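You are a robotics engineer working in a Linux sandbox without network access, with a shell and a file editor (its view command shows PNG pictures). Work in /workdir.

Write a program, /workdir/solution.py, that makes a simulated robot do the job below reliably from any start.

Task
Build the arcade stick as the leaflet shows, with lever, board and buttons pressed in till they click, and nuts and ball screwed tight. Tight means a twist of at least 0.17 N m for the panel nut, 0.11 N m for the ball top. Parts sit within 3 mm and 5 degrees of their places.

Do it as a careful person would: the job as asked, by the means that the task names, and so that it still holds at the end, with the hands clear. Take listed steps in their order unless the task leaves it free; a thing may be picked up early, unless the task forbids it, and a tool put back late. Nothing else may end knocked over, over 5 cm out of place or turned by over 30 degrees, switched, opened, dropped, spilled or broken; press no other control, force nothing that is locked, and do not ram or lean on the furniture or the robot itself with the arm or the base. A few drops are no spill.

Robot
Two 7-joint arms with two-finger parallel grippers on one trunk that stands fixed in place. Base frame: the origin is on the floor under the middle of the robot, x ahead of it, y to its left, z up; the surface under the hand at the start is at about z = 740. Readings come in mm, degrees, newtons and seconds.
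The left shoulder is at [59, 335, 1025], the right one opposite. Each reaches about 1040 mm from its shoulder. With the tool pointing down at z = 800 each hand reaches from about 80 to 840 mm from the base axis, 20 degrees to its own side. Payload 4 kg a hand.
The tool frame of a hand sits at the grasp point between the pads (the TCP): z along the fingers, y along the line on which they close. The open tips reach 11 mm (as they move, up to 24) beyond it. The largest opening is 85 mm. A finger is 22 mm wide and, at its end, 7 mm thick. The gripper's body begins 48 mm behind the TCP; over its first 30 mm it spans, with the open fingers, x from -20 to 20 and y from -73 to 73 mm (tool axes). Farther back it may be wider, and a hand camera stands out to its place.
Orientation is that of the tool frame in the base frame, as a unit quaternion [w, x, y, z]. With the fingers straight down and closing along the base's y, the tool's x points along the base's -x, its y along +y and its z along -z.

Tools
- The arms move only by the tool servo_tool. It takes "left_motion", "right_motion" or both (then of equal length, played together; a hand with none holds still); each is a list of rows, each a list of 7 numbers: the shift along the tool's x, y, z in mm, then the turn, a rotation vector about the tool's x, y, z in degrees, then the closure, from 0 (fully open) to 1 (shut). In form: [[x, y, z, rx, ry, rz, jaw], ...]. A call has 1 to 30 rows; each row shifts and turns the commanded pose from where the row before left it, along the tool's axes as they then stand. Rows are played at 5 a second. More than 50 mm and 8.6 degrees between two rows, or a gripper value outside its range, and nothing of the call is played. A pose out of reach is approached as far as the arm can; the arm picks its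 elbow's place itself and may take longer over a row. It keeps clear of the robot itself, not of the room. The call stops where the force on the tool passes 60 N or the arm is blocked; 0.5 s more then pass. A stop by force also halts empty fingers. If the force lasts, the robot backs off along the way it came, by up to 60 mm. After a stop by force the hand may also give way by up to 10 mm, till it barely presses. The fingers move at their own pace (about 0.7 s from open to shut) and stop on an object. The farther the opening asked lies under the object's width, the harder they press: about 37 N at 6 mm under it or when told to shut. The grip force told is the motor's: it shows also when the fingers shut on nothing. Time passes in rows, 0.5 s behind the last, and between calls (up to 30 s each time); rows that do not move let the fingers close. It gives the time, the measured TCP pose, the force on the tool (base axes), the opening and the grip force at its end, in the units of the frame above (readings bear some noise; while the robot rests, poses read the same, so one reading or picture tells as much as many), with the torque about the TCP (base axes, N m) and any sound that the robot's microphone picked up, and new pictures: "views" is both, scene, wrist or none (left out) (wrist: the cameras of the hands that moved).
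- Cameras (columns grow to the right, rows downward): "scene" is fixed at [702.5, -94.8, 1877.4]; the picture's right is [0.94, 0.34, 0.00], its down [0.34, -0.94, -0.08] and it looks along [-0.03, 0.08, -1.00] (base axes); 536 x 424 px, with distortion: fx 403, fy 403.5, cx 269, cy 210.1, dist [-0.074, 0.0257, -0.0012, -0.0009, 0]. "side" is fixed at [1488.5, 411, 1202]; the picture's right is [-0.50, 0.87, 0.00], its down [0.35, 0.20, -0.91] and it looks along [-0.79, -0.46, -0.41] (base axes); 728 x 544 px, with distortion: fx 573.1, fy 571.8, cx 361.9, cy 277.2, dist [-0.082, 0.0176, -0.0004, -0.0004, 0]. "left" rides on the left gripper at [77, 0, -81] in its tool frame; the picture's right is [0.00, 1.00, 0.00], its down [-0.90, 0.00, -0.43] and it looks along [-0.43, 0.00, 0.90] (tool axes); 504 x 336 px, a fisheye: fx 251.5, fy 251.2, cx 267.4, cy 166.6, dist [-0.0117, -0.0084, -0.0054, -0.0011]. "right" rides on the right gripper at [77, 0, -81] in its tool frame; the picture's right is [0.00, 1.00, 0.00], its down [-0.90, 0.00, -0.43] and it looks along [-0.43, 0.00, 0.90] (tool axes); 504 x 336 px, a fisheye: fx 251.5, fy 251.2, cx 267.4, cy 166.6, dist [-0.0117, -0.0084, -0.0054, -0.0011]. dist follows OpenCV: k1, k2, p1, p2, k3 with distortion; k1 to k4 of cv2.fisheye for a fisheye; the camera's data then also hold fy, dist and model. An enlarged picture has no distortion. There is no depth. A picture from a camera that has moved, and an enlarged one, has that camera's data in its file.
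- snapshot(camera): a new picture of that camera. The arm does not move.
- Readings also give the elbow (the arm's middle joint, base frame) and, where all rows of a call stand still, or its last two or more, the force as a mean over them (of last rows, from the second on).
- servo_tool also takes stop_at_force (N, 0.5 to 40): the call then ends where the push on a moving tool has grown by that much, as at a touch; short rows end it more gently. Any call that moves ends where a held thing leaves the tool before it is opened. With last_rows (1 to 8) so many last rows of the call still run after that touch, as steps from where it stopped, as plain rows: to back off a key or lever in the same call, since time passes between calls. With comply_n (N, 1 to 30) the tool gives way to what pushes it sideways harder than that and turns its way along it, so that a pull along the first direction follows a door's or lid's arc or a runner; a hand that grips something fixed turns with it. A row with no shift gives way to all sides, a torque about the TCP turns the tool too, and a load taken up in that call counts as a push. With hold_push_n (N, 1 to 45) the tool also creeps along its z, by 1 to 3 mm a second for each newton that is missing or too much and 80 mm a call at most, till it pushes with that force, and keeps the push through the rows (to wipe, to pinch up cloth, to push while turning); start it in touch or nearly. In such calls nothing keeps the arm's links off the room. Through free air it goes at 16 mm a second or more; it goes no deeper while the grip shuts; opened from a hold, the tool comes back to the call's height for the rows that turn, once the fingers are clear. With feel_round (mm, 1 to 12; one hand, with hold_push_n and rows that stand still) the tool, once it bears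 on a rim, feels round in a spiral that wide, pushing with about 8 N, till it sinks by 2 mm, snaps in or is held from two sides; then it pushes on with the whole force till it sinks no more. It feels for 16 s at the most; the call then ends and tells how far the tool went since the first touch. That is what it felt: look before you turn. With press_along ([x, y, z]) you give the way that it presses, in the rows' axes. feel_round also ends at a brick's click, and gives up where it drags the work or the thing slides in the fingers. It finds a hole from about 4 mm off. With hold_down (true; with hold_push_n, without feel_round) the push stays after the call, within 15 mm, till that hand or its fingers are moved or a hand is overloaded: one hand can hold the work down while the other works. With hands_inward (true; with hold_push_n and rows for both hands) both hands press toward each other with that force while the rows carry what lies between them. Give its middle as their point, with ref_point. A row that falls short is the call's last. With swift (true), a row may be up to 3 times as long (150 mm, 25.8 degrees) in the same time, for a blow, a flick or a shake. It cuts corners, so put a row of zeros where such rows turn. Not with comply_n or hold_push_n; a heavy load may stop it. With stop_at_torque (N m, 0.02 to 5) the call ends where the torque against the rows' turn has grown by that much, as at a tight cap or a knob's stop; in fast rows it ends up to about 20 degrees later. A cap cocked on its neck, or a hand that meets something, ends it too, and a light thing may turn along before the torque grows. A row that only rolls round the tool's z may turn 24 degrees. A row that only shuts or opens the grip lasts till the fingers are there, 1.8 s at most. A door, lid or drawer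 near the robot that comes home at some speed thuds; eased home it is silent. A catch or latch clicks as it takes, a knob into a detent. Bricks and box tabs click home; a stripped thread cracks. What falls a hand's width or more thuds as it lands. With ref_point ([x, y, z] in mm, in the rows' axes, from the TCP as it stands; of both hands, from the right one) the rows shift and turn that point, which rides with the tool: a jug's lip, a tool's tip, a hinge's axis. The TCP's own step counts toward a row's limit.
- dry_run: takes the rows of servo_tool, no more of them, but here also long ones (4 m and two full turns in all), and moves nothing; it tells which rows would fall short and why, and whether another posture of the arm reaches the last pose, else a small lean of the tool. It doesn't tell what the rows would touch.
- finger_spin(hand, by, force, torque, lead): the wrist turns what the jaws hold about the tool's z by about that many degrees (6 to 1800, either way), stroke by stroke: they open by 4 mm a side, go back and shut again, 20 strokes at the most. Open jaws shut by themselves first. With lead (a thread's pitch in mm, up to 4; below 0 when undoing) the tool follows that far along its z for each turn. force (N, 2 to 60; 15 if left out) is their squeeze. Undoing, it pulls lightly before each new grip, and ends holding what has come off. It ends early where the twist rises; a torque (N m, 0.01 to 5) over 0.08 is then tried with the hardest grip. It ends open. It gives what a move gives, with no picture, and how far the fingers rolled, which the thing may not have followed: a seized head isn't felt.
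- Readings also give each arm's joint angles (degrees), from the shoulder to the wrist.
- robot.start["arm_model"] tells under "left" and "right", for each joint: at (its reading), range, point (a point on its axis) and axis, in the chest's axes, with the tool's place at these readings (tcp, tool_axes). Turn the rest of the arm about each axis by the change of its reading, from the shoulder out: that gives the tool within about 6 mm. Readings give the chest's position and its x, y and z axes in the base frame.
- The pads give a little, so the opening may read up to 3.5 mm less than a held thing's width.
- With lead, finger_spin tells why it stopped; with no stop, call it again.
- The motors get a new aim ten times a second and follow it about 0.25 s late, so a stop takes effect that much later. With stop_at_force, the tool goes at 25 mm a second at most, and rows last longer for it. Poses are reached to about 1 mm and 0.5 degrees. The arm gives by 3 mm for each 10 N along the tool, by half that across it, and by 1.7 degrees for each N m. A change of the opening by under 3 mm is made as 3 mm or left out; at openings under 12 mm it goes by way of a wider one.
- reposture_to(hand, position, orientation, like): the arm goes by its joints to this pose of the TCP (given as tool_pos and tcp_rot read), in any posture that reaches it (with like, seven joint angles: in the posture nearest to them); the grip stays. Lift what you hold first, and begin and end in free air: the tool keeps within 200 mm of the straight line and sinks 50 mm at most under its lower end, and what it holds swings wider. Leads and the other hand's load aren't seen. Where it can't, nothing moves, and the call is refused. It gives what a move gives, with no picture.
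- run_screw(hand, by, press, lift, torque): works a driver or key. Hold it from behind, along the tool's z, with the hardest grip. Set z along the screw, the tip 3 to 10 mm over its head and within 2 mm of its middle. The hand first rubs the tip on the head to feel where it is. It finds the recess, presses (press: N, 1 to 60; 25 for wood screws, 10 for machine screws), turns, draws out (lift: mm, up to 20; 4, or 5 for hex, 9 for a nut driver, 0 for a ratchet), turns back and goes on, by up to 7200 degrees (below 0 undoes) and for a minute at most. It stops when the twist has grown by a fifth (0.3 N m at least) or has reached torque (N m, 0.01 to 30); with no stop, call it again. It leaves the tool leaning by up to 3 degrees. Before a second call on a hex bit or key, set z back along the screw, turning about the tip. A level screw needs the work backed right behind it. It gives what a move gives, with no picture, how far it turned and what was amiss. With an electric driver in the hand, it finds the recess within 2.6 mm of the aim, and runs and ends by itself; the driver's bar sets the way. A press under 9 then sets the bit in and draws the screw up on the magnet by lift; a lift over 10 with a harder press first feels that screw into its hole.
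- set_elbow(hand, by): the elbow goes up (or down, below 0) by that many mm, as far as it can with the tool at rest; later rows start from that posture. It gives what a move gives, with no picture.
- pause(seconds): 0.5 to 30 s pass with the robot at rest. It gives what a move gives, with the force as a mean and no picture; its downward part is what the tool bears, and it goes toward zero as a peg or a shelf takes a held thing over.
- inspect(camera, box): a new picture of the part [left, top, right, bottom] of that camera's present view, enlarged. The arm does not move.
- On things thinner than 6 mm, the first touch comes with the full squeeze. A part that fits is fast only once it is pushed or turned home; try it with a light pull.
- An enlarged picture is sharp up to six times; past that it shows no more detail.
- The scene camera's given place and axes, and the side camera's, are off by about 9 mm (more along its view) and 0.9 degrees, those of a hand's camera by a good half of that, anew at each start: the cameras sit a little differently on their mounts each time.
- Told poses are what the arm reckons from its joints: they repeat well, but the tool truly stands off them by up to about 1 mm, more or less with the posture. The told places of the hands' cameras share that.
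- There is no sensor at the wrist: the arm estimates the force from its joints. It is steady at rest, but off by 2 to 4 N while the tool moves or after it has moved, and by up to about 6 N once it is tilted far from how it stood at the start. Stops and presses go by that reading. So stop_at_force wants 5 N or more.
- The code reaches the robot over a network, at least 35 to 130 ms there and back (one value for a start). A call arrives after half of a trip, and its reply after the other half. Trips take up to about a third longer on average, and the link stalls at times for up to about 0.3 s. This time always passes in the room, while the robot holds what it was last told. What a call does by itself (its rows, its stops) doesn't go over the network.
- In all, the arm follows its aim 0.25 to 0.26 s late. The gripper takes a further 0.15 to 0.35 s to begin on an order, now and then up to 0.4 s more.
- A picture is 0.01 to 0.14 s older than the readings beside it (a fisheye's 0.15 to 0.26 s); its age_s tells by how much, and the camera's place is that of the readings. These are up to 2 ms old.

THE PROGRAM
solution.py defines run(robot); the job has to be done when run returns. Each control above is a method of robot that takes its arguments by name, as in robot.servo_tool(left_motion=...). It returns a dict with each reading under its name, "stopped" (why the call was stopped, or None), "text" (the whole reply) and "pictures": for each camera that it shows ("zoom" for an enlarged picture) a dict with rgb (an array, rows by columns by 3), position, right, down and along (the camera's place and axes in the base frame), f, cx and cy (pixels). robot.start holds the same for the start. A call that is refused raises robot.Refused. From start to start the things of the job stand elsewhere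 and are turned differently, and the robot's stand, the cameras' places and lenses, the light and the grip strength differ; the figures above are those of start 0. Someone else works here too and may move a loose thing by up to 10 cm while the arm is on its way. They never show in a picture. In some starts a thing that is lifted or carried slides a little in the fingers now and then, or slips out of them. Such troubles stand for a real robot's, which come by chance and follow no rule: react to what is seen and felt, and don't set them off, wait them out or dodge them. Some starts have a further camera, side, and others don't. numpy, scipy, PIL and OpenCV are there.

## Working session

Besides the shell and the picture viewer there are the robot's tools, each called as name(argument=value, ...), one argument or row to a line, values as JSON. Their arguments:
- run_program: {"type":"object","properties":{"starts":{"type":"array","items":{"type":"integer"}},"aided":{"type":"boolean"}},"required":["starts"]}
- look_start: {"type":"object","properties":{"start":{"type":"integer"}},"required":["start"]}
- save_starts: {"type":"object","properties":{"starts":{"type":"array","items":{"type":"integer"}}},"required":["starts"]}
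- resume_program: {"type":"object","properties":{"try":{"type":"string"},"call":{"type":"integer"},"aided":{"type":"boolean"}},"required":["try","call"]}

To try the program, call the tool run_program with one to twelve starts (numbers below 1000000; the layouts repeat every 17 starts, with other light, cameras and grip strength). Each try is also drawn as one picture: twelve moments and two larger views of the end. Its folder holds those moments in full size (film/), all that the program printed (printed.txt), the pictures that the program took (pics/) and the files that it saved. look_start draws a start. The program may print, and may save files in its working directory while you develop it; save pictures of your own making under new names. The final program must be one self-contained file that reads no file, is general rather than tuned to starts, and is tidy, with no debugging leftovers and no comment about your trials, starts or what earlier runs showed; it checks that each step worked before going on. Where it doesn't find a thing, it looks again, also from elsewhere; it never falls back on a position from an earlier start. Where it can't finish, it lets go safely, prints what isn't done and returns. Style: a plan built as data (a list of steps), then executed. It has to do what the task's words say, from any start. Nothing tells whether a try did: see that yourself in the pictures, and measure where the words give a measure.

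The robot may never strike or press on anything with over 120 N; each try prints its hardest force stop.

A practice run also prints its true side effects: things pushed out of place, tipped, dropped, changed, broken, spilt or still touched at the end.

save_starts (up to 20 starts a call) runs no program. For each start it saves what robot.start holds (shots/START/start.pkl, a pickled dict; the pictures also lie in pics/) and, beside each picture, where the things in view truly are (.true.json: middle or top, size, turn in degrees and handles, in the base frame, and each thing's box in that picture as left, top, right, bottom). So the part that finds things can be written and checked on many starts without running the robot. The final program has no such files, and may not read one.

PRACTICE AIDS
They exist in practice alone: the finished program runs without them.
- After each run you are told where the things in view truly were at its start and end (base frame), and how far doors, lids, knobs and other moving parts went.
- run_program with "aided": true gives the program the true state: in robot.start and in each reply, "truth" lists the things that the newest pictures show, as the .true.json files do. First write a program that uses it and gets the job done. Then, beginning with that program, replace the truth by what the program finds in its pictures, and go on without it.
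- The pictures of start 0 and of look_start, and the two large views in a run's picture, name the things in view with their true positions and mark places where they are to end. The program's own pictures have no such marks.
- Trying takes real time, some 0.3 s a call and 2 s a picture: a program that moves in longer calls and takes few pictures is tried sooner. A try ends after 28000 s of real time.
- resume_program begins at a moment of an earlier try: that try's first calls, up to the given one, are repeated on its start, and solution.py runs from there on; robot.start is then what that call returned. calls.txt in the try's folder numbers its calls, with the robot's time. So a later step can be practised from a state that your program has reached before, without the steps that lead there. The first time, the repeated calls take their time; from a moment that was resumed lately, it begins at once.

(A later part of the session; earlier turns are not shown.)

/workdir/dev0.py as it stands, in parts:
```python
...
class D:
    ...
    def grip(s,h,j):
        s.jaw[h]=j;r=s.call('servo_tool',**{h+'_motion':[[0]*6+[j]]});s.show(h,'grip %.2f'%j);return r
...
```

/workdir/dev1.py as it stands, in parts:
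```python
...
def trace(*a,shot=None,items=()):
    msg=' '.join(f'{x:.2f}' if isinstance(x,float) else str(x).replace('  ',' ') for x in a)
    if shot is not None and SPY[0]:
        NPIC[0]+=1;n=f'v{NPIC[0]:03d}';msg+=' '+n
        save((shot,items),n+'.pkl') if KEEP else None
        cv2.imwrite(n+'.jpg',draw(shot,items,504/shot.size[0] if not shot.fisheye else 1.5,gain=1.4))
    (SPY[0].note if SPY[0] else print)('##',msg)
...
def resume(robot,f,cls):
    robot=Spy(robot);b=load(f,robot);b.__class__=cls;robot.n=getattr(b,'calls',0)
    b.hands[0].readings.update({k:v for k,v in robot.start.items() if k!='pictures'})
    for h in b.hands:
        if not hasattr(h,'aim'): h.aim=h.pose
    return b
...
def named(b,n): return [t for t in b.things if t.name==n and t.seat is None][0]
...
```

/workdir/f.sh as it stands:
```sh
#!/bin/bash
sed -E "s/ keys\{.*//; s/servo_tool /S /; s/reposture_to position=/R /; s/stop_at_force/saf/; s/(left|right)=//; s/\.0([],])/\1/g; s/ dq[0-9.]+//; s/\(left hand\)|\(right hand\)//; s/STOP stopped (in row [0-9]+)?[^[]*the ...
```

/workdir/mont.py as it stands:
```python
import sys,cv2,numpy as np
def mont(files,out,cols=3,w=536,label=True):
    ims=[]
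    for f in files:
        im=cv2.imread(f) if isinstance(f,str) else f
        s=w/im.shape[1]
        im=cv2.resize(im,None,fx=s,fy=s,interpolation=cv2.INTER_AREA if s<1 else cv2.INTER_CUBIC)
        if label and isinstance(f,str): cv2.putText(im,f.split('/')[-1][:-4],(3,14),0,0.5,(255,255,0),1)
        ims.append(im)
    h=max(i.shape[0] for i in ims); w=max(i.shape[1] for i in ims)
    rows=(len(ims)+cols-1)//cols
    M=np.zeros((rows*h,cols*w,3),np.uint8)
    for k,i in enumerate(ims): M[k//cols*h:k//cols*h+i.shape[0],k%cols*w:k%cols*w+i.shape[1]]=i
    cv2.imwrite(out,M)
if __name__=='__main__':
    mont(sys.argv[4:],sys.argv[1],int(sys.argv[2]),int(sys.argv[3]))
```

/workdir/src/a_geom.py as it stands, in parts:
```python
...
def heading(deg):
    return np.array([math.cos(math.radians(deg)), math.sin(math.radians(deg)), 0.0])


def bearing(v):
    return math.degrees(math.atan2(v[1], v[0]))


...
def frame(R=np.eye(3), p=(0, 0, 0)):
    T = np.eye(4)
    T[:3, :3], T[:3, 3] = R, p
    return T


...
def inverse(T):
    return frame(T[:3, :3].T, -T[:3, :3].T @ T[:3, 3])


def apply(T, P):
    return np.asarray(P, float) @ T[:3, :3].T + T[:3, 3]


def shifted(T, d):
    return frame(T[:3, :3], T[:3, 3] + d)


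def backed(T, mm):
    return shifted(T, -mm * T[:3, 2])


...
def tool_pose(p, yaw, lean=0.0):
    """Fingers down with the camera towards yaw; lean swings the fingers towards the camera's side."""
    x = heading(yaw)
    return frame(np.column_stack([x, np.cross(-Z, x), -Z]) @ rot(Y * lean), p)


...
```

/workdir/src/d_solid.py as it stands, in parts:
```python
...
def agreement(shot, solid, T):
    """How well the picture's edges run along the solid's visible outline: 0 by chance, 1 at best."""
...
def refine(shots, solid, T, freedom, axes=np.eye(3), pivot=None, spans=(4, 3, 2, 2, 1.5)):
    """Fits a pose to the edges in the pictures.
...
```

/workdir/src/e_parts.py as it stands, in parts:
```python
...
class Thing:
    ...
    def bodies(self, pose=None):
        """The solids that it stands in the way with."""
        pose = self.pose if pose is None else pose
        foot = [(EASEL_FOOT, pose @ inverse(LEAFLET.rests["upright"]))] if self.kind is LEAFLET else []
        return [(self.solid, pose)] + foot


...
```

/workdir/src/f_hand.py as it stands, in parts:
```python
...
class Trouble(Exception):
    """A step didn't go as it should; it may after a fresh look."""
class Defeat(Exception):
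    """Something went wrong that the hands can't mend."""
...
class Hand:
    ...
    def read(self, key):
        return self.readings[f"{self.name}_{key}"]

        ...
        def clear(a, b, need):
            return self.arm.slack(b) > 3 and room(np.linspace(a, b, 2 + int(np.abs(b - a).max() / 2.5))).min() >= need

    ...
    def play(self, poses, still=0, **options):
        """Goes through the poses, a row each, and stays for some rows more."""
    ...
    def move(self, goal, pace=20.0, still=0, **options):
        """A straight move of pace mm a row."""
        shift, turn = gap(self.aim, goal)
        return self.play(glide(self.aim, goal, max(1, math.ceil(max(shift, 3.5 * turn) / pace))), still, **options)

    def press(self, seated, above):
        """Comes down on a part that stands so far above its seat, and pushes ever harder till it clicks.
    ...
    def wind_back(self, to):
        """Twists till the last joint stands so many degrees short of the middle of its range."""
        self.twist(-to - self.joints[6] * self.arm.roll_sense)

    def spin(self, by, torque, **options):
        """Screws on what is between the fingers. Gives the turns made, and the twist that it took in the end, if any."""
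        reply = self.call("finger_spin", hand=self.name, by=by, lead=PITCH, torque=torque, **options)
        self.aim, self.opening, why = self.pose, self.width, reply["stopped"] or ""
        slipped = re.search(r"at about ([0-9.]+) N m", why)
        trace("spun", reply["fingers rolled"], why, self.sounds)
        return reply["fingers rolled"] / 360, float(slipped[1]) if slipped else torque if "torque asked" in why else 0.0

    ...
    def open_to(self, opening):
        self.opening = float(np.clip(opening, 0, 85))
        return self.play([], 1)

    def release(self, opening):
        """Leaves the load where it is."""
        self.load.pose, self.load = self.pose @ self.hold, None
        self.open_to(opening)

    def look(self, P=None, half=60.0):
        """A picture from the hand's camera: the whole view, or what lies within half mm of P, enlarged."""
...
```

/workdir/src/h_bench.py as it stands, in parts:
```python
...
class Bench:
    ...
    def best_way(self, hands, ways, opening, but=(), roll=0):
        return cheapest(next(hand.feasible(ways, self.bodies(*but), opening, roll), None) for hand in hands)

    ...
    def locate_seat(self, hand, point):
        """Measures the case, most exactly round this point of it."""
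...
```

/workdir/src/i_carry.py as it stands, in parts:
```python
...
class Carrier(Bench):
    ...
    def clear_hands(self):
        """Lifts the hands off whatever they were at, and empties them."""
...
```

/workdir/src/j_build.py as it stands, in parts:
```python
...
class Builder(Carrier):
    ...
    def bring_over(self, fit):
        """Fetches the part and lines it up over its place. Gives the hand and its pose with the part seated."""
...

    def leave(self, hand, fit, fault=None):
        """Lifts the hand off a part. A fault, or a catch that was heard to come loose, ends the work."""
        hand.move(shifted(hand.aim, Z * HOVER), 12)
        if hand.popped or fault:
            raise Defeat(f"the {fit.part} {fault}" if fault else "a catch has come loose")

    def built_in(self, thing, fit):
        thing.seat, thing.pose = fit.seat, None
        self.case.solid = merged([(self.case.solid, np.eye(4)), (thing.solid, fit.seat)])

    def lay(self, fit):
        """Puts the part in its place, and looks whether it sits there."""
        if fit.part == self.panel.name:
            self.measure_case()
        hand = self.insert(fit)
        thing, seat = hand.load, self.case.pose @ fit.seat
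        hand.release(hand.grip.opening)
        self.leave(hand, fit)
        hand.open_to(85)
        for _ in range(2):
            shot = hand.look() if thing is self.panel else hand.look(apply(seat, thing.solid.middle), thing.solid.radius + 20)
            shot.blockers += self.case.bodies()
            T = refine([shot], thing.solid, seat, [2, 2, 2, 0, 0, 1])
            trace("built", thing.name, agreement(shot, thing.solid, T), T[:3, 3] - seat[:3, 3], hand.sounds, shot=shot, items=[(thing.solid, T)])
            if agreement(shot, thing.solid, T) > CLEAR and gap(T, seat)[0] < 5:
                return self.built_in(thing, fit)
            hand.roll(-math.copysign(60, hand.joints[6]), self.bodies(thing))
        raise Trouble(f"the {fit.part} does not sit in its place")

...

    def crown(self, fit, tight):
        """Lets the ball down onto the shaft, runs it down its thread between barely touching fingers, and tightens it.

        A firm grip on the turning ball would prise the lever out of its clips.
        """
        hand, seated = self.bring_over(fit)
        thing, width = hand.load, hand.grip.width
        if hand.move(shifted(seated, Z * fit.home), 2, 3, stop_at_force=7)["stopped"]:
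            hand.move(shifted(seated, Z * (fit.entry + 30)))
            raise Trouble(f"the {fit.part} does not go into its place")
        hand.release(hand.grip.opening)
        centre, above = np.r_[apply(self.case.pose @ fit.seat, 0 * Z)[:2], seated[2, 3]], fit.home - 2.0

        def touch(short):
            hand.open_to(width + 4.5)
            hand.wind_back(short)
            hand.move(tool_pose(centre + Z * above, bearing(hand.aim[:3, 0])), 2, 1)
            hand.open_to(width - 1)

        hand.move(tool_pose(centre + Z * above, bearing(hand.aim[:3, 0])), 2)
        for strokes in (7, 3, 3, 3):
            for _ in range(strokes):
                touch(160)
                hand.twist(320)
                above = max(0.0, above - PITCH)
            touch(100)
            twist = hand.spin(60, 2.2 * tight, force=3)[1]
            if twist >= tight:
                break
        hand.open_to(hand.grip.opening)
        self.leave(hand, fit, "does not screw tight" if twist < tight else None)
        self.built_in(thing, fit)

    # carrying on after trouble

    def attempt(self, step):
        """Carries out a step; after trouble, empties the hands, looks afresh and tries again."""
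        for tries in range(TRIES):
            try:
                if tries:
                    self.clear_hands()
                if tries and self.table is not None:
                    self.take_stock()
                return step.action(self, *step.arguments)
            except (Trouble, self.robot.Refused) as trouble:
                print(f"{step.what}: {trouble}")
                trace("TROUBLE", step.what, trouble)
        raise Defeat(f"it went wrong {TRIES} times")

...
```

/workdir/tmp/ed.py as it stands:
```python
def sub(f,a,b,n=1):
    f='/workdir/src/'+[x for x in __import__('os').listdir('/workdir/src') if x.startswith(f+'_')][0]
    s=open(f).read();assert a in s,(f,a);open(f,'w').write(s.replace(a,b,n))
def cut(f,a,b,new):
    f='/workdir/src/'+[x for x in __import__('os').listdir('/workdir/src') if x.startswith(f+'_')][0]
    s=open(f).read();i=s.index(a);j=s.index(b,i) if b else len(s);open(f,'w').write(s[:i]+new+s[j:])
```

resume_program(
  try="045_start45",
  call=893,
)

```text
start 45: the program ran to its end; ended at 2261 s after 215 calls; force stops 0; side effects: none; picture: runs/048_start45/film.png
truly, at the start (base frame, mm): arcade stick case middle [708.0, 97.0, 773.0], turned -77.0 degrees; top panel middle [1013.0, 148.0, 754.0], turned -152.0 degrees; shaft sleeve middle [439.0, -188.0, 760.0], turned -68.0 degrees; dust cover middle [387.0, 206.0, 746.0], turned -82.0 degrees; lever unit middle [1028.0, -59.0, 766.0], turned -163.0 degrees; encoder board middle [890.0, -39.0, 746.0], turned 87.0 degrees; arcade button middle [367.0, -156.0, 757.0], turned 178.0 degrees; arcade button middle [417.0, 64.0, 757.0], turned -13.0 degrees; arcade button middle [397.0, -39.0, 757.0], turned 117.0 degrees; arcade button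 middle [656.0, 348.0, 757.0], turned 162.0 degrees; arcade button middle [476.0, 255.0, 757.0], turned 5.0 degrees; arcade button middle [491.0, 180.0, 757.0], turned 150.0 degrees; arcade button middle [304.0, -47.0, 757.0], turned -93.0 degrees; arcade button middle [409.0, 267.0, 757.0], turned 10.0 degrees; small button middle [543.0, -51.0, 753.0], turned -46.0 degrees; small button middle [542.0, 30.0, 753.0], turned -61.0 degrees
truly, at the end (base frame, mm): arcade stick case middle [648.0, 263.0, 773.0], turned -93.0 degrees; top panel middle [648.0, 264.0, 792.0], turned -93.0 degrees; shaft sleeve middle [628.0, 347.0, 804.0], turned 29.0 degrees; dust cover middle [627.0, 347.0, 800.0], turned -12.0 degrees; lever unit middle [628.0, 346.0, 792.0], turned -93.0 degrees; arcade button middle [632.0, 285.0, 785.0], turned -35.0 degrees; arcade button middle [592.0, 287.0, 785.0], turned 41.0 degrees; arcade button middle [643.0, 245.0, 785.0], turned 84.0 degrees; arcade button middle [603.0, 247.0, 785.0], turned -139.0 degrees; arcade button middle [601.0, 209.0, 785.0], turned -30.0 degrees; arcade button middle [641.0, 206.0, 785.0], turned 175.0 degrees; arcade button middle [632.0, 168.0, 785.0], turned -95.0 degrees; arcade button middle [592.0, 170.0, 785.0], turned 6.0 degrees; small button middle [701.0, 203.0, 785.0], turned -67.0 degrees; small button middle [703.0, 242.0, 785.0], turned 113.0 degrees; panel nut middle [712.0, 375.0, 800.0], turned 32.0 degrees
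```

```bash
cd /workdir; grep "^##" runs/048_start45/log.txt | cut -c1-200; tail -n 3 runs/048_start45/printed.txt
```

```text
##   ball tight, popped [-1.6 -0.63 -1.05] 0.85 v001
## pulled [ 0.2 0.4 28.8] [ 0.4 1.9 -1.2] 34.70 42.40 []
## touch [0.7 0.6 0.77]
## pressed [-1.4 0.3 20.3] [ 0.  0.7 -0.13] ['snap']
## shaft pressed [ 0.8 0.5 11.1] [ 0.3 0.9 -0.4] 0.00 35.00 ['snap']
## down 0 0 off [-1.48 -0.08] [ 2.1 0.2 12.1] [0.9 0.1 1.7] 34.70 43.90 []
## released [ 2.1 0.2 12.1] [0.6 0.1 1.5] 49.30 0.10 []
##   ball released [0.17 0.22 7.34] 0.03 v002
## stroke [[-0.2, -0.5, 0.2], [-0.5, 1.6, 0.0], [0.3, -1.0, 0.2], [0.3, -0.7, 0.0], [0.2, -0.5, 0.1]] [-0.37 -0.41 0.09] []
##   ball  [ 0.17 -0.31 1.52] 0.03 v003
## stroke [[0.0, 1.8, 0.0], [0.2, -0.1, 0.1], [0.5, -0.1, 0.1], [-0.3, -0.8, 0.1], [-0.4, 2.3, 0.1]] [-0.42 -0.62 0.1 ] []
##   ball  [0.02 0.79 5.72] 0.20 v004
## stroke [[-0.5, -0.9, 0.0], [-0.1, -0.2, 0.1], [0.4, 0.0, 0.1], [-0.1, -0.3, 0.1], [-0.4, 2.2, 0.1]] [-0.53 -0.74 0.07] []
##   ball  [0.26 0.64 6.08] 0.22 v005
## stroke [[-0.2, 1.6, 0.1], [-0.2, -0.9, 0.0], [0.1, -0.4, 0.0], [-0.3, 1.0, 0.0], [0.1, 3.2, 0.2]] [-0.55 -0.74 0.05] []
##   ball  [0.17 0.85 5.47] 0.21 v006
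## stroke [[0.2, -0.3, 0.0], [-0.3, -1.3, 0.1], [-0.1, -1.6, 0.2], [0.2, 0.2, 0.0], [-0.7, 2.0, 0.1]] [-0.57 -0.74 0.02] []
##   ball  [0.4 0.4 5.69] 0.21 v007
## stroke [[-0.4, -0.1, 0.0], [0.2, -1.0, 0.0], [0.2, -1.7, 0.1], [-0.0, 1.3, 0.1], [-0.1, 0.9, 0.0]] [-0.6 -0.78 0.02] []
##   ball  [0.18 0.65 4.81] 0.20 v008
## stroke [[-0.2, 1.2, 0.0], [0.1, -1.3, 0.0], [0.0, -0.9, 0.0], [-0.1, -0.3, 0.1], [-0.4, -0.2, 0.0]] [-0.61 -0.82 0.01] []
##   ball  [0.28 0.23 5.85] 0.20 v009
## stroke [[-0.1, 0.7, 0.0], [0.2, 0.5, 0.0], [0.3, -0.6, 0.0], [0.4, 0.7, 0.0], [-0.2, 1.2, 0.0]] [-0.64 -0.83 0.03] []
##   ball  [0.27 0.45 5.4 ] 0.20 v010
## pulled [-0.06 0.33 27.4 ] [ 1.4 0.7 -0.6] 0.00 35.20 []
```

```bash
cd /workdir && grep -B8 -A4 "^## down 0" runs/048_start45/log.txt | ./f.sh 230; grep "heard" runs/048_start45/log.txt | ./f.sh 200; python3 mont.py tmp/m.png 3 330 runs/048_start45/v00[123].jpg; ls runs/048_start45/film
```

```text
944 t2002.6 S 11r[199.4,42.7,-6.9,-0.2,-0.2,-0.1]j0.42 -> l [429.2,306.3,924.8] F[1.7,1.8,0.1] M[-0.25,0.25,-0.01] w48.7 g0.0  
945 t2004.8 S 7r[0.4,-0.5,130,-0,-0,-0]j0.42 -> l [428.6,306.6,794.4] F[-0.1,1.9,-1.3] M[-0.49,-0.09,0.14] w48.7 g0.1  
946 t2006.6 S 6r[0.1,-0.1,20,-0,-0,-0]j0.42 -> l [429.2,306.5,774.4] F[-0.6,1,1.5] M[-0.18,-0.28,0.17] w48.7 g0.1  
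947 t2008.3 S 1r[0,0,0,0,0,0]j1.00 -> l [429.3,306.4,774.6] F[-0.6,1,2] M[-0.2,-0.28,0.16] w34.7 g44.2  
948 t2010.6 S 8r[-0.4,0.5,-150,-0,-0,-0]j1.00 -> l [429.2,307.1,924.9] F[0.1,0.9,-1.3] M[-0.27,-0.06,0.01] w34.7 g43.6  
949 t2013.4 S 11r[-199.3,-42.8,6.9,0.2,0.2,0.1]j1.00 -> l [628.9,347.1,917.3] F[0.1,-0.1,1] M[-0.03,0.09,0.1] w34.7 g43.6  
950 t2015.8 S 9r[-0.5,-0.6,44,0,0,0]j1.00 -> l [630.4,346.9,873.9] F[0.8,0.1,1.1] M[-0.01,0.09,0.11] w34.7 g43.8  
951 t2017.5 S 8r[0,-0,9.4,0,0,0]j1.00 saf=7 -> l [630.4,346.9,870.7] F[0.9,0.1,1.7] M[-0.12,0.05,0.05] w34.7 g43.9 STOPF in row 5
## down 0 0 off [-1.48 -0.08] [ 2.1 0.2 12.1] [0.9 0.1 1.7] 34.70 43.90 []
952 t2018.7 S 1r[0,0,0,0,0,0]j0.42 -> l [630.4,346.9,870.7] F[0.7,0.1,1.5] M[-0.09,0.03,0.02] w49.3 g0.1  
953 t2019.7 S 2r[0,0,0,0,0,0]j0.42 -> l [630.4,346.9,870.7] F[0.6,0.1,1.5] M[-0.1,0.04,0.02] w49.3 g0.1  
## released [ 2.1 0.2 12.1] [0.6 0.1 1.5] 49.30 0.10 []
954 t2020.5 S 1r[0,0,0,0,0,0]j0.42 -> l [630.4,346.9,870.7] F[0.7,0.2,1.5] M[-0.11,0.05,0.02] w49.3 g0.1  
939 t1994.5 S 6r[0.8,0.1,5,0,0,0]j1.00 -> l [628.3,347.4,859.8] F[-1.1,1.3,21.6] M[-0.15,0.13,0.08] w0.0 g34.0  ['heard: snap']
00_1893s.png
01_1893s.png
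02_1993s.png
03_1993s.png
04_1993s.png
05_2098s.png
06_2098s.png
07_2211s.png
08_2211s.png
09_2211s.png
10_2261s.png
11_2261s.png
```

View /workdir/tmp/m.png

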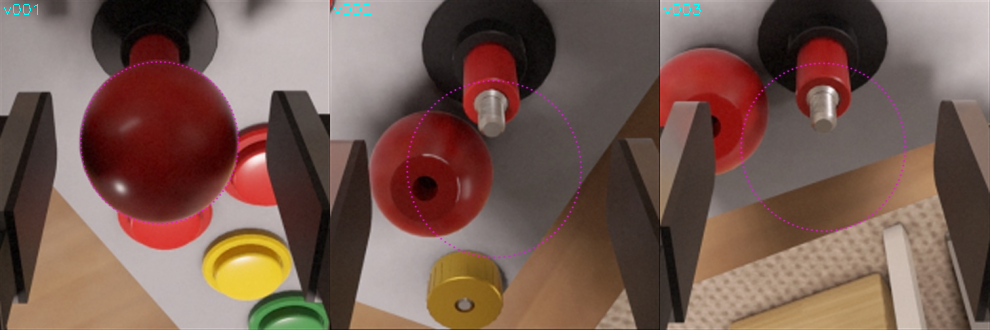

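```bash
cd /workdir && cat tmp/ed.py && cat > tmp/e8.py <<'EOF'
exec(open('/workdir/tmp/ed.py').read())
sub('f','''    def spin(self, by, torque, **options):''','''    def tap_for_hole(self, sunk, rise):
        """Dips the load, from so far up, at one spot after another till it goes down to the sunk pose's height."""
        spots = [r * heading(a) for r in np.arange(0, 3, 0.25) for a in range(0, 360, 10)]
        lag = np.zeros(3)
        for _ in range(40):
            low = shifted(sunk, spots[0] - lag)
            self.play([shifted(low, Z * rise * k) for k in (1, 1, 0.7, 0.35, 0)], 2)
            off = (self.pose - sunk)[:3, 3]
            trace("tap", spots[0], off, self.force)
            if off[2] < 1.3:
                return True
            lag = 0.5 * (lag + (self.pose - low)[:3, 3] * (1, 1, 0))
            spots = [spot for spot in spots if np.linalg.norm((spot - off)[:2]) > 0.55] or spots
            self.play([shifted(low, Z * rise)])
        return False

    def stroke(self, by, opening, height):
        """Takes a knob on an upright thread with the fingers so far open, and turns it.

        The aim follows where the knob holds the hand, so that the two don't push each other sideways.
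        """
        self.open_to(self.grip.width + 5)
        self.wind_back(by / 2)
        self.move(tool_pose((*self.aim[:2, 3], height), bearing(self.aim[:3, 0])), 2, 1)
        self.open_to(opening)
        for _ in range(4):
            self.twist(by / 4)
            across = self.aim[:3, 1]
            trace("stroke", (self.pose - self.aim)[:3, 3] @ across, self.force @ across, self.read("grip_force"), self.aim[:3, 3], self.sounds)
            self.move(shifted(self.aim, 0.5 * across * ((self.pose - self.aim)[:3, 3] @ across)))

    def spin(self, by, torque, **options):''')
cut('j','    def crown(self, fit, tight):','    # carrying on after trouble','''    def crown(self, fit, tight):
        """Lets the ball down onto the shaft, runs it down its thread between barely touching fingers, and tightens it.

        A firm grip on the turning ball would prise the lever out of its clips.
        """
        hand, seated = self.bring_over(fit)
        thing, width, hold = hand.load, hand.grip.width, hand.hold
        if not hand.tap_for_hole(shifted(seated, Z * fit.home), fit.entry + 3 - fit.home):
            hand.move(shifted(seated, Z * (fit.entry + 30)))
            raise Trouble(f"the {fit.part} does not go onto the shaft")
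        hand.release(hand.grip.opening)
        if not self.sits(hand, thing, fit, fit.entry):
            raise Trouble(f"the {fit.part} has come off the shaft")
        above, twist = fit.home - 2.0, 0.0
        for stroke in range(12):
            hand.stroke(320, width - 1.4, seated[2, 3] + above)
            above = max(0.0, above - PITCH)
            if stroke >= 4 and not hand.popped:
                hand.stroke(80, width - 1.4, seated[2, 3])
                twist = hand.spin(60, 2.2 * tight, force=3)[1]
            hand.open_to(hand.grip.opening)
            trace("sits", self.sits(hand, thing, fit, fit.entry))
            if twist >= tight or hand.popped:
                break
        if hand.popped:
            self.uncrown(hand, thing, hold, seated[2, 3] + np.linspace(above, fit.home - 2, 6))
        self.leave(hand, fit, "does not screw tight" if twist < tight else None if self.sits(hand, thing, fit, 3) else "jams")
        self.built_in(thing, fit)

    def uncrown(self, hand, thing, hold, heights):
        """Takes the ball off again: the lever clicks only when its own shaft is pressed."""
        for height in heights:
            hand.stroke(-320, hand.grip.width - 5, height)
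        hand.open_to(0)
        hand.load, hand.hold = thing, hold
        if hand.move(shifted(hand.aim, Z * 25), 2, 1, stop_at_force=9)["stopped"]:
            hand.release(hand.grip.opening)
            self.leave(hand, None, "does not come off the loose lever")
        raise Trouble("the lever has come out of its clips")

    def reclip(self):
        """Presses the lever home again by the end of its shaft."""
        seated = apply(self.case.pose, (*LEVER_AT, FLOOR + 88)) + Z * tip(0)
        ways = [Way([tool_pose(seated + Z * up, yaw) for up in (HOVER, 0)]) for yaw in range(0, 360, 30)]
        way = self.best_way(self.hands, ways, 0, [self.case])
        if not way:
            raise Trouble("no arm reaches the lever")
        hand = way.hand
        self.go(way)
        hand.open_to(85)
        self.locate_seat(hand, (*LEVER_AT, DECK))
        hand.open_to(0)
        hand.sounds[:] = ["pop"]
        hand.press(frame(hand.aim[:3, :3], apply(self.case.pose, (*LEVER_AT, FLOOR + 88)) + Z * tip(0)), 2)
        hand.move(shifted(hand.aim, Z * HOVER), 12)
        if not hand.clicked:
            raise Defeat("a catch has come loose")
        for hand in self.hands:
            hand.sounds.clear()

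''')
cut('j','    def leave(self, hand, fit, fault=None):','    def built_in(','''    def leave(self, hand, thing, fault=None):
        """Lifts the hand off a part; a fault of that part ends the work."""
        hand.move(shifted(hand.aim, Z * HOVER), 12)
        if fault:
            raise Defeat(f"the {thing.name} {fault}")

    def sits(self, hand, thing, fit, within):
        """Looks whether a small part is in its place, or at most so far above it."""
        seat = self.case.pose @ fit.seat
        shot = hand.look(apply(seat, thing.solid.middle), thing.solid.radius + 20)
        shot.blockers += self.case.bodies()
        fits = [refine([shot], thing.solid, shifted(seat, Z * up), [0.5, 0.5, 3, 0, 0, 0]) for up in np.arange(0, within + 3, 2.5)]
        T = max(fits, key=lambda T: agreement(shot, thing.solid, T))
        trace("built", thing.name, agreement(shot, thing.solid, T), T[:3, 3] - seat[:3, 3], hand.sounds, shot=shot, items=[(thing.solid, T)])
        return agreement(shot, thing.solid, T) > CLEAR and T[2, 3] - seat[2, 3] < within

''')
s=open('/workdir/src/j_build.py').read()
s=s.replace('self.leave(hand, fit','self.leave(hand, thing').replace('self.leave(hand, None','self.leave(hand, thing')
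open('/workdir/src/j_build.py','w').write(s)
sub('j','''                return step.action(self, *step.arguments)''','''                if any(hand.popped for hand in self.hands):
                    self.reclip()
                return step.action(self, *step.arguments)''')
EOF
python3 tmp/e8.py
cat > solution.py <<'EOF'
exec(open('/workdir/dev1.py').read())
def run(robot):
    b=resume(robot,'/workdir/runs/045_start45/s19.pkl',Builder);b.robot.n=893
    h=b.hands[0];h.load=None;h.aim=h.pose;h.opening=49.3;h.parked=False;h.sounds=['pop'];h.grip=BALL.grips[0]
    ball=named(b,'ball');home=ball.pose;solid=b.case.solid;step=PLAN[-2]
    for k in range(4):
        hold=inverse(backed(tool_pose((0,0,0),0),tip(35)-8))
        try: b.uncrown(h,ball,hold,858.4+np.linspace(0,4.6,6))
        except Trouble as e: trace('TROUBLE',e,h.sounds)
        ball.pose=home;ball.seat=None;b.case.solid=solid
        b.clear_hands()
        b.attempt(step)
        trace('CROWNED',k,h.sounds)
        if k<3: h.move(shifted(h.aim,-Z*HOVER),10)
EOF
```

```text
def sub(f,a,b,n=1):
    f='/workdir/src/'+[x for x in __import__('os').listdir('/workdir/src') if x.startswith(f+'_')][0]
    s=open(f).read();assert a in s,(f,a);open(f,'w').write(s.replace(a,b,n))
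def cut(f,a,b,new):
    f='/workdir/src/'+[x for x in __import__('os').listdir('/workdir/src') if x.startswith(f+'_')][0]
    s=open(f).read();i=s.index(a);j=s.index(b,i) if b else len(s);open(f,'w').write(s[:i]+new+s[j:])
```

resume_program(
  try="045_start45",
  call=893,
)

```text
start 45: the program crashed; ended at 3219 s after 857 calls; force stops 1, the hardest at 62 N; side effects: none; picture: runs/049_start45/film.png
truly, at the start (base frame, mm): arcade stick case middle [708.0, 97.0, 773.0], turned -77.0 degrees; top panel middle [1013.0, 148.0, 754.0], turned -152.0 degrees; shaft sleeve middle [439.0, -188.0, 760.0], turned -68.0 degrees; dust cover middle [387.0, 206.0, 746.0], turned -82.0 degrees; lever unit middle [1028.0, -59.0, 766.0], turned -163.0 degrees; encoder board middle [890.0, -39.0, 746.0], turned 87.0 degrees; arcade button middle [367.0, -156.0, 757.0], turned 178.0 degrees; arcade button middle [417.0, 64.0, 757.0], turned -13.0 degrees; arcade button middle [397.0, -39.0, 757.0], turned 117.0 degrees; arcade button middle [656.0, 348.0, 757.0], turned 162.0 degrees; arcade button middle [476.0, 255.0, 757.0], turned 5.0 degrees; arcade button middle [491.0, 180.0, 757.0], turned 150.0 degrees; arcade button middle [304.0, -47.0, 757.0], turned -93.0 degrees; arcade button middle [409.0, 267.0, 757.0], turned 10.0 degrees; small button middle [543.0, -51.0, 753.0], turned -46.0 degrees; small button middle [542.0, 30.0, 753.0], turned -61.0 degrees
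truly, at the end (base frame, mm): arcade stick case middle [648.0, 264.0, 773.0], turned -93.0 degrees; top panel middle [648.0, 264.0, 792.0], turned -93.0 degrees; shaft sleeve middle [629.0, 347.0, 806.0], turned 22.0 degrees; dust cover middle [629.0, 347.0, 800.0], turned -18.0 degrees; arcade button middle [632.0, 285.0, 785.0], turned -35.0 degrees; arcade button middle [592.0, 287.0, 785.0], turned 41.0 degrees; arcade button middle [643.0, 245.0, 785.0], turned 84.0 degrees; arcade button middle [603.0, 248.0, 785.0], turned -139.0 degrees; arcade button middle [601.0, 209.0, 785.0], turned -30.0 degrees; arcade button middle [641.0, 206.0, 785.0], turned 175.0 degrees; arcade button middle [632.0, 168.0, 785.0], turned -95.0 degrees; arcade button middle [592.0, 170.0, 785.0], turned 6.0 degrees; small button middle [701.0, 203.0, 785.0], turned -67.0 degrees; small button middle [703.0, 242.0, 785.0], turned 113.0 degrees; panel nut middle [712.0, 375.0, 800.0], turned 33.0 degrees; panel nut middle [699.0, 145.0, 800.0], turned -32.0 degrees
fit the ball: the lever has come out of its clips
Traceback (most recent call last):
  File "solution.py", line 12, in run
    b.attempt(step)
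    ~~~~~~~~~^^^^^^
  File "/workdir/src/j_build.py", line 334, in attempt
    self.reclip()
    ~~~~~~~~~~~^^
  File "/workdir/src/j_build.py", line 319, in reclip
    raise Defeat("a catch has come loose")
<run_path>.Defeat: a catch has come loose
```

```bash
cd /workdir; cat > st.sh <<'EOF'
#!/bin/bash
# compact trace: strokes joined on one line
grep "^##" | grep -v "^## sits" | sed -E 's/^## //' | awk '/^stroke/{printf "%s/%s/%s%s ",$2,$3,$4,(/pop/?"P":""); n++; if(n%4==0) print "  "$5,$6,$7; next} {print}' | sed -E 's/([0-9]\.[0-9])[0-9]/\1/g' | cut -c1-${1:-150}
EOF
chmod +x st.sh; ./st.sh < runs/049_start45/log.txt | head -120; tail -n 3 runs/049_start45/printed.txt
```

```text
0.8/1.0/20.9P 0.5/-0.7/21.3P -0.3/0.9/20.9P 0.0/0.8/21.1P   [628.2 346.6 858.4
-0.1/-2.1/16.8P -0.0/-1.3/16.7P -0.3/1.5/17.1P -0.1/1.7/17.1P   [628.1 346.6 859.3]
0.6/-1.2/21.9P 0.6/-0.4/22.2P 0.0/0.9/21.5P -0.0/0.9/21.1P   [628.2 346.1 860.2]
0.4/-3.2/16.4P 0.1/-1.8/16.3P 0.0/2.3/16.8P 0.1/2.7/16.2P   [628.2 345.9 861.1]
0.4/-1.9/16.7P -0.1/-3.1/17.1P 0.0/1.1/17.0P -0.4/1.8/16.9P   [628.0 345.8 862.0]
0.4/-1.6/16.3P 0.6/-0.8/16.1P 0.5/-0.2/16.0P -0.0/1.7/16.8P   [628.4 345.4 863.
TROUBLE the lever has come out of its clips ['pop']
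load ball [0.9 0.9] 2.2 [ 0.6 -0.1 -0.6 ] [0. 0. 0.] v001
load ball [0.8 0.8] 2.4 [-0.0 0.0 -0.3 ] [-0.  0.1 0.1] v002
locate case 0.8 [0.5 1.0 1.5] 0.0 v003
seat 0.8 [ 0.0 -1.  0. ] [648.8 264.1] -92.8 v004
touch [0.5 0.0 0.9]
pressed [-2.4 1.7 17.1] [ 0.2 0.2 -0.4] ['pop', 'snap']
locate ball 0.9 [-0.5 -0.2 0. ] 0.0 v005
took ball 33.6 35
locate case 0.8 [-0.2 0.6 1.6] 0.0 v006
seat 0.8 [-0.1 -0.6 0. ] [648.4 264.1] -92.9 v007
load ball [0.8 0.8] 1.5 [-0.2 0.1 0. ] [-0. -0. -0.] v008
tap [0. 0. 0.] [ 0.4 -0.1 -0.1 ] [-0.6 0.4 0.7]
built ball 0.9 [-0.2 0.0 2.9] [] v009
0.1/-1.5/1.3 0.5/-0.5/1.7 -0.1/-0.2/0.2 -0.3/0.7/1.0   [628.3 347.1 863.1
built ball 0.9 [ 0.1 -0.2 1.3] [] v010
0.0/0.3/2.0 0.2/0.7/2.4 0.1/-0.4/2.7 -0.1/0.6/2.4   [628.2 346.9 862.1
built ball 0.9 [ 0.0 -0.3  0.8] [] v011
-0.1/-0.0/1.8 0.0/1.3/1.6 -0.1/0.6/2.0 -0.0/1.2/1.6   [628.2 346.8 861.1
built ball 0.9 [ 0.0 -0.2 0.2] [] v012
-0.0/0.1/2.0 0.0/0.1/2.1 0.0/0.5/1.9 0.0/0.9/2.2   [628.1 346.8 860.1
built ball 0.9 [-0.0 -0.3 -0.7] [] v013
0.1/-2.9/1.5 0.0/-1.0/1.4 0.2/1.0/1.6 0.1/1.0/3.6   [628.1 346.8 859.1
-0.0/-0.1/39.3 0.0/-1.2/2.3 0.0/0.9/9.2 -0.2/0.2/3.8   [628.1 346.9 858.5
spun 1.0 the twist at the wrist rose to the torque asked for []
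built ball 0.9 [-0.2 -0.1 -1.5] [] v014
built ball 0.9 [-0.2 -0.1 -1.4] [] v015
CROWNED 0 []
-0.1/-0.9/16.7 -1.5/-4.6/17.8 -0.3/0.1/16.7 -0.2/2.7/16.9P   [628.0 346.1 858.4
-0.6/-3.3/17.0P -0.2/-1.7/17.4P 0.1/1.4/16.9P -0.1/4.3/17.1P   [628.1 346.4 859.3]
-0.2/-2.2/16.2P -0.0/-1.7/20.8P 0.1/-0.0/20.9P -0.0/3.7/21.0P   [628.2 346.6 860.2]
-0.0/-0.4/17.0P 0.0/-2.3/17.3P 0.0/0.4/17.1P -0.1/0.9/17.1P   [628.3 346.6 861.1]
0.1/0.2/17.3P 0.4/-1.1/17.1P 0.0/0.8/17.2P 0.0/1.2/16.9P   [628.5 346.3 862.0]
0.0/-2.1/21.0P -0.1/-2.5/20.6P -0.0/0.3/20.7P -0.0/0.9/20.6P   [628.4 346.3 863.
TROUBLE the lever has come out of its clips ['pop', 'snap']
load ball [0.9 0.9] 3.4 [-0.3 -0.0 2.8 ] [0. 0. 0.] v016
load ball [0.9 0.9] -3.4 [ 0.6 -0.0 -3.3] [ 0. -0. -0.] v017
locate ball 0.9 [1.4 0.8 0. ] 0.0 v018
took ball 33.6 35
locate case 0.8 [0.3 0.7 1.2] 0.0 v019
seat 0.8 [-0.2 -0.5 0. ] [648.5 264.2] -92.9 v020
load ball [0.8 0.9 ] 2.3 [ 0.5 -0.0 0. ] [ 0. -0. 0.] v021
tap [0. 0. 0.] [ 0.0 -0.7 -0. ] [ 1.2 0.3 -0.1]
built ball 0.8 [-0.0 -0.4 3.3 ] [] v022
0.1/-2.9/1.7 0.8/1.1/40.5 -0.0/-0.2/3.7 -1.0/-1.1/3.6   [628.5 347.2 863.6
built ball 0.9 [ 0.3 -0.7 1.6] [] v023
0.0/1.3/3.3 0.4/0.6/3.6 -0.1/0.1/3.6 -0.1/0.5/3.0   [628.6 346.5 862.2
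built ball 0.8 [-0.0 -0.5 1.6] [] v024
0.0/-1.3/1.3 -0.0/0.7/1.7 -0.0/1.5/1.0 0.0/-1.2/2.0   [628.6 346.4 861.2
built ball 0.9 [-0.0 -0.5 0.5] [] v025
-0.1/-1.2/1.1 0.0/0.9/1.1 0.2/0.9/1.7 -0.0/2.0/1.4   [628.5 346.5 860.2
built ball 0.9 [-0.1 -0.4 -0.1] [] v026
0.0/-0.2/1.7 -0.2/-0.2/1.2 0.1/-0.1/2.1 0.1/-0.1/3.6   [628.5 346.6 859.2
-0.3/-2.2/0.8 0.5/0.5/1.2 0.3/-1.4/9.2 0.2/-1.4/2.8   [628.3 346.6 858.6
spun 1.0 the twist at the wrist rose to the torque asked for []
built ball 0.9 [-0.2 -0.2 -1.7] [] v027
built ball 0.9 [-0.2 -0.2 -1.7] [] v028
CROWNED 1 []
0.1/-1.2/15.9 1.0/1.0/21.1 0.2/-1.2/21.0 -0.9/0.9/20.7   [628.3 347.3 858.4
0.2/-2.1/17.0 0.2/-1.3/17.1 -0.2/3.0/16.7 -0.0/1.8/17.5   [628.0 346.6 859.3]
-0.2/-1.4/21.8 0.2/-0.1/21.3 0.1/0.2/20.0 -0.0/1.8/20.0   [628.2 346.6 860.2]
0.1/0.4/16.6 0.3/-2.4/16.9 -0.0/1.2/16.9 0.2/0.6/16.7   [628.3 346.4 861.1]
0.1/-2.1/16.9 -0.1/-0.6/16.3 -0.3/0.2/17.0 -0.3/2.1/17.5   [628.0 346.4 862.0]
-0.0/-2.6/16.9 0.0/-1.1/16.7 -0.1/1.9/17.1 -0.2/0.6/17.1   [628.1 346.2 863.
TROUBLE the lever has come out of its clips []
load ball [0.9 0.9] 3.0 [-1.0 -0.1 2.6] [0. 0. 0.] v029
load ball [0.9 0.9] 0.1 [-0.4 -0.1  0.1 ] [-0. -0. 0.] v030
locate ball 0.9 [1.3 0.1 0. ] 0.0 v031
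took ball 33.6 35
locate case 0.8 [0.3 0.7 1.5] 0.0 v032
seat 0.8 [-0.2 -0.6 0. ] [648.5 264.3] -92.9 v033
load ball [0.9 0.9] 1.9 [0.2 0.0 0.1 ] [-0. -0. -0.] v034
tap [0. 0. 0.] [ 0.1 -0.3 -0.5 ] [ 0.4 -0.7 1.3]
built ball 0.8 [-0.0 -0.2 3.2] [] v035
0.1/-1.0/1.9 0.6/1.2/1.8 0.3/-0.3/12.0 -0.3/-1.6/10.7   [628.3 347.1 863.2
built ball 0.9 [ 0.2 -0.7  1.1] [] v036
0.2/0.2/3.2 0.4/0.3/2.7 -0.3/0.2/1.9 0.0/0.6/2.1   [628.5 346.7 862.2
built ball 0.9 [-0.0 -0.5 1.3] [] v037
0.1/-0.8/1.9 0.0/-0.8/0.6 0.0/-0.0/1.1 -0.2/1.1/2.6   [628.5 346.6 861.2
built ball 0.9 [-0.0 -0.4 0.5] [] v038
-0.0/-0.7/1.4 -0.0/-0.1/2.0 -0.1/0.7/0.5 0.0/1.3/1.4   [628.5 346.5 860.2
built ball 0.9 [-0.2 -0.7 -0.2] [] v039
0.1/-0.3/1.0 -0.0/0.3/2.0 0.2/0.9/2.6 0.0/0.7/9.5   [628.4 346.5 859.2
0.1/0.7/9.1 0.1/-0.1/11.6 -0.0/-0.0/1.0 0.0/-0.6/0.0   [628.4 346.4 858.6
spun 1.0 the twist at the wrist rose to the torque asked for []
built ball 0.8 [-0.0 -0.0 -1.9] [] v040
built ball 0.9 [-0.1 -0.2 -1.8] [] v041
CROWNED 2 []
-0.2/0.0/17.5 -0.2/-1.6/16.5 -0.1/-1.2/16.8 0.0/-0.9/17.3   [628.2 346.3 858.4
-0.3/0.0/17.3 -0.0/-0.3/16.5 -0.1/-0.4/17.5 0.0/0.7/16.9   [628.2 346.5 859.3]
-0.0/-0.3/16.6 0.0/-1.6/21.0 -0.1/-0.0/21.4 0.0/0.2/21.2   [628.2 346.5 860.2]
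-0.0/-1.0/16.9 0.0/-1.6/16.4 -0.1/0.7/16.5 -0.1/1.1/16.6   [628.1 346.5 861.1]
-0.0/-0.1/17.6 0.3/-1.4/17.1 -0.1/0.4/17.0 0.0/0.7/16.6   [628.2 346.3 862.0]
0.2/-1.2/21.7 -0.2/-1.2/21.0 0.0/0.7/21.3 0.0/0.8/21.0   [628.1 346.3 863.
TROUBLE the lever has come out of its clips []
load ball [0.4 0.9] 3.9 [-0.9 0.0 3.2] [0. 0. 0.] v042
load ball [0.9 0.9] 0.3 [-0.5 -0.1 -0.3 ] [-0. -0. -0.] v043
locate ball 0.9 [1.5 0.4 0. ] 0.0 v044
took ball 33.9 35
locate case 0.8 [0.2 0.6 1.4] 0.0 v045
seat 0.8 [-0.2 -0.5 0. ] [648.5 264.4] -92.9 v046
load ball [0.8 0.9 ] 2.0 [ 0.2 -0.1 0. ] [ 0. -0. -0.] v047
tap [0. 0. 0.] [0.2 0.5 3.7 ] [-2.8 0.4 8. ]
tap [0. 0. 0.] [-0.0 -0.6 0.4 ] [ 1.8 -0.3 0.3]
built ball 0.7 [ 0.0 -0.5 3.3] [] v048
0.2/0.4/11.5 -0.2/-1.2/11.6P 0.0/1.2/12.1P 0.1/1.2/12.0P   [628.3 347.2 862.4
built ball 0.9 [ 0.1 -0.4 2.2] ['pop'] v049
-0.3/0.9/17.0P 0.4/-0.0/17.6P -0.0/-1.0/17.2P -0.9/0.4/16.7P   [628.3 347.1 861.4
0.4/-1.2/16.2P -0.3/0.4/16.5P -0.4/1.1/16.5P -0.1/0.5/16.1P   [627.5 346.6 861.6
-0.1/1.1/17.0P -0.1/0.2/17.5P -0.0/-0.5/17.3P 0.4/0.8/17.1P   [627.5 346.6 861.8
-0.1/-0.6/16.6P 0.3/-0.2/17.3P 0.0/0.7/16.7P 0.3/-1.3/17.4P   [627.6 346.8 862.
-0.4/-0.1/17.1P 0.0/-1.9/17.1P -0.0/0.8/17.4P 0.2/-0.2/17.0P   [627.7 347.1 862.2
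-0.2/-1.0/17.1P 0.2/0.4/17.1P 0.1/-0.7/17.2P -0.2/1.4/17.2P   [627.9 347.2 862.4
TROUBLE fit the ball the lever has come out of its clips
  File "/workdir/src/j_build.py", line 319, in reclip
    raise Defeat("a catch has come loose")
<run_path>.Defeat: a catch has come loose
```

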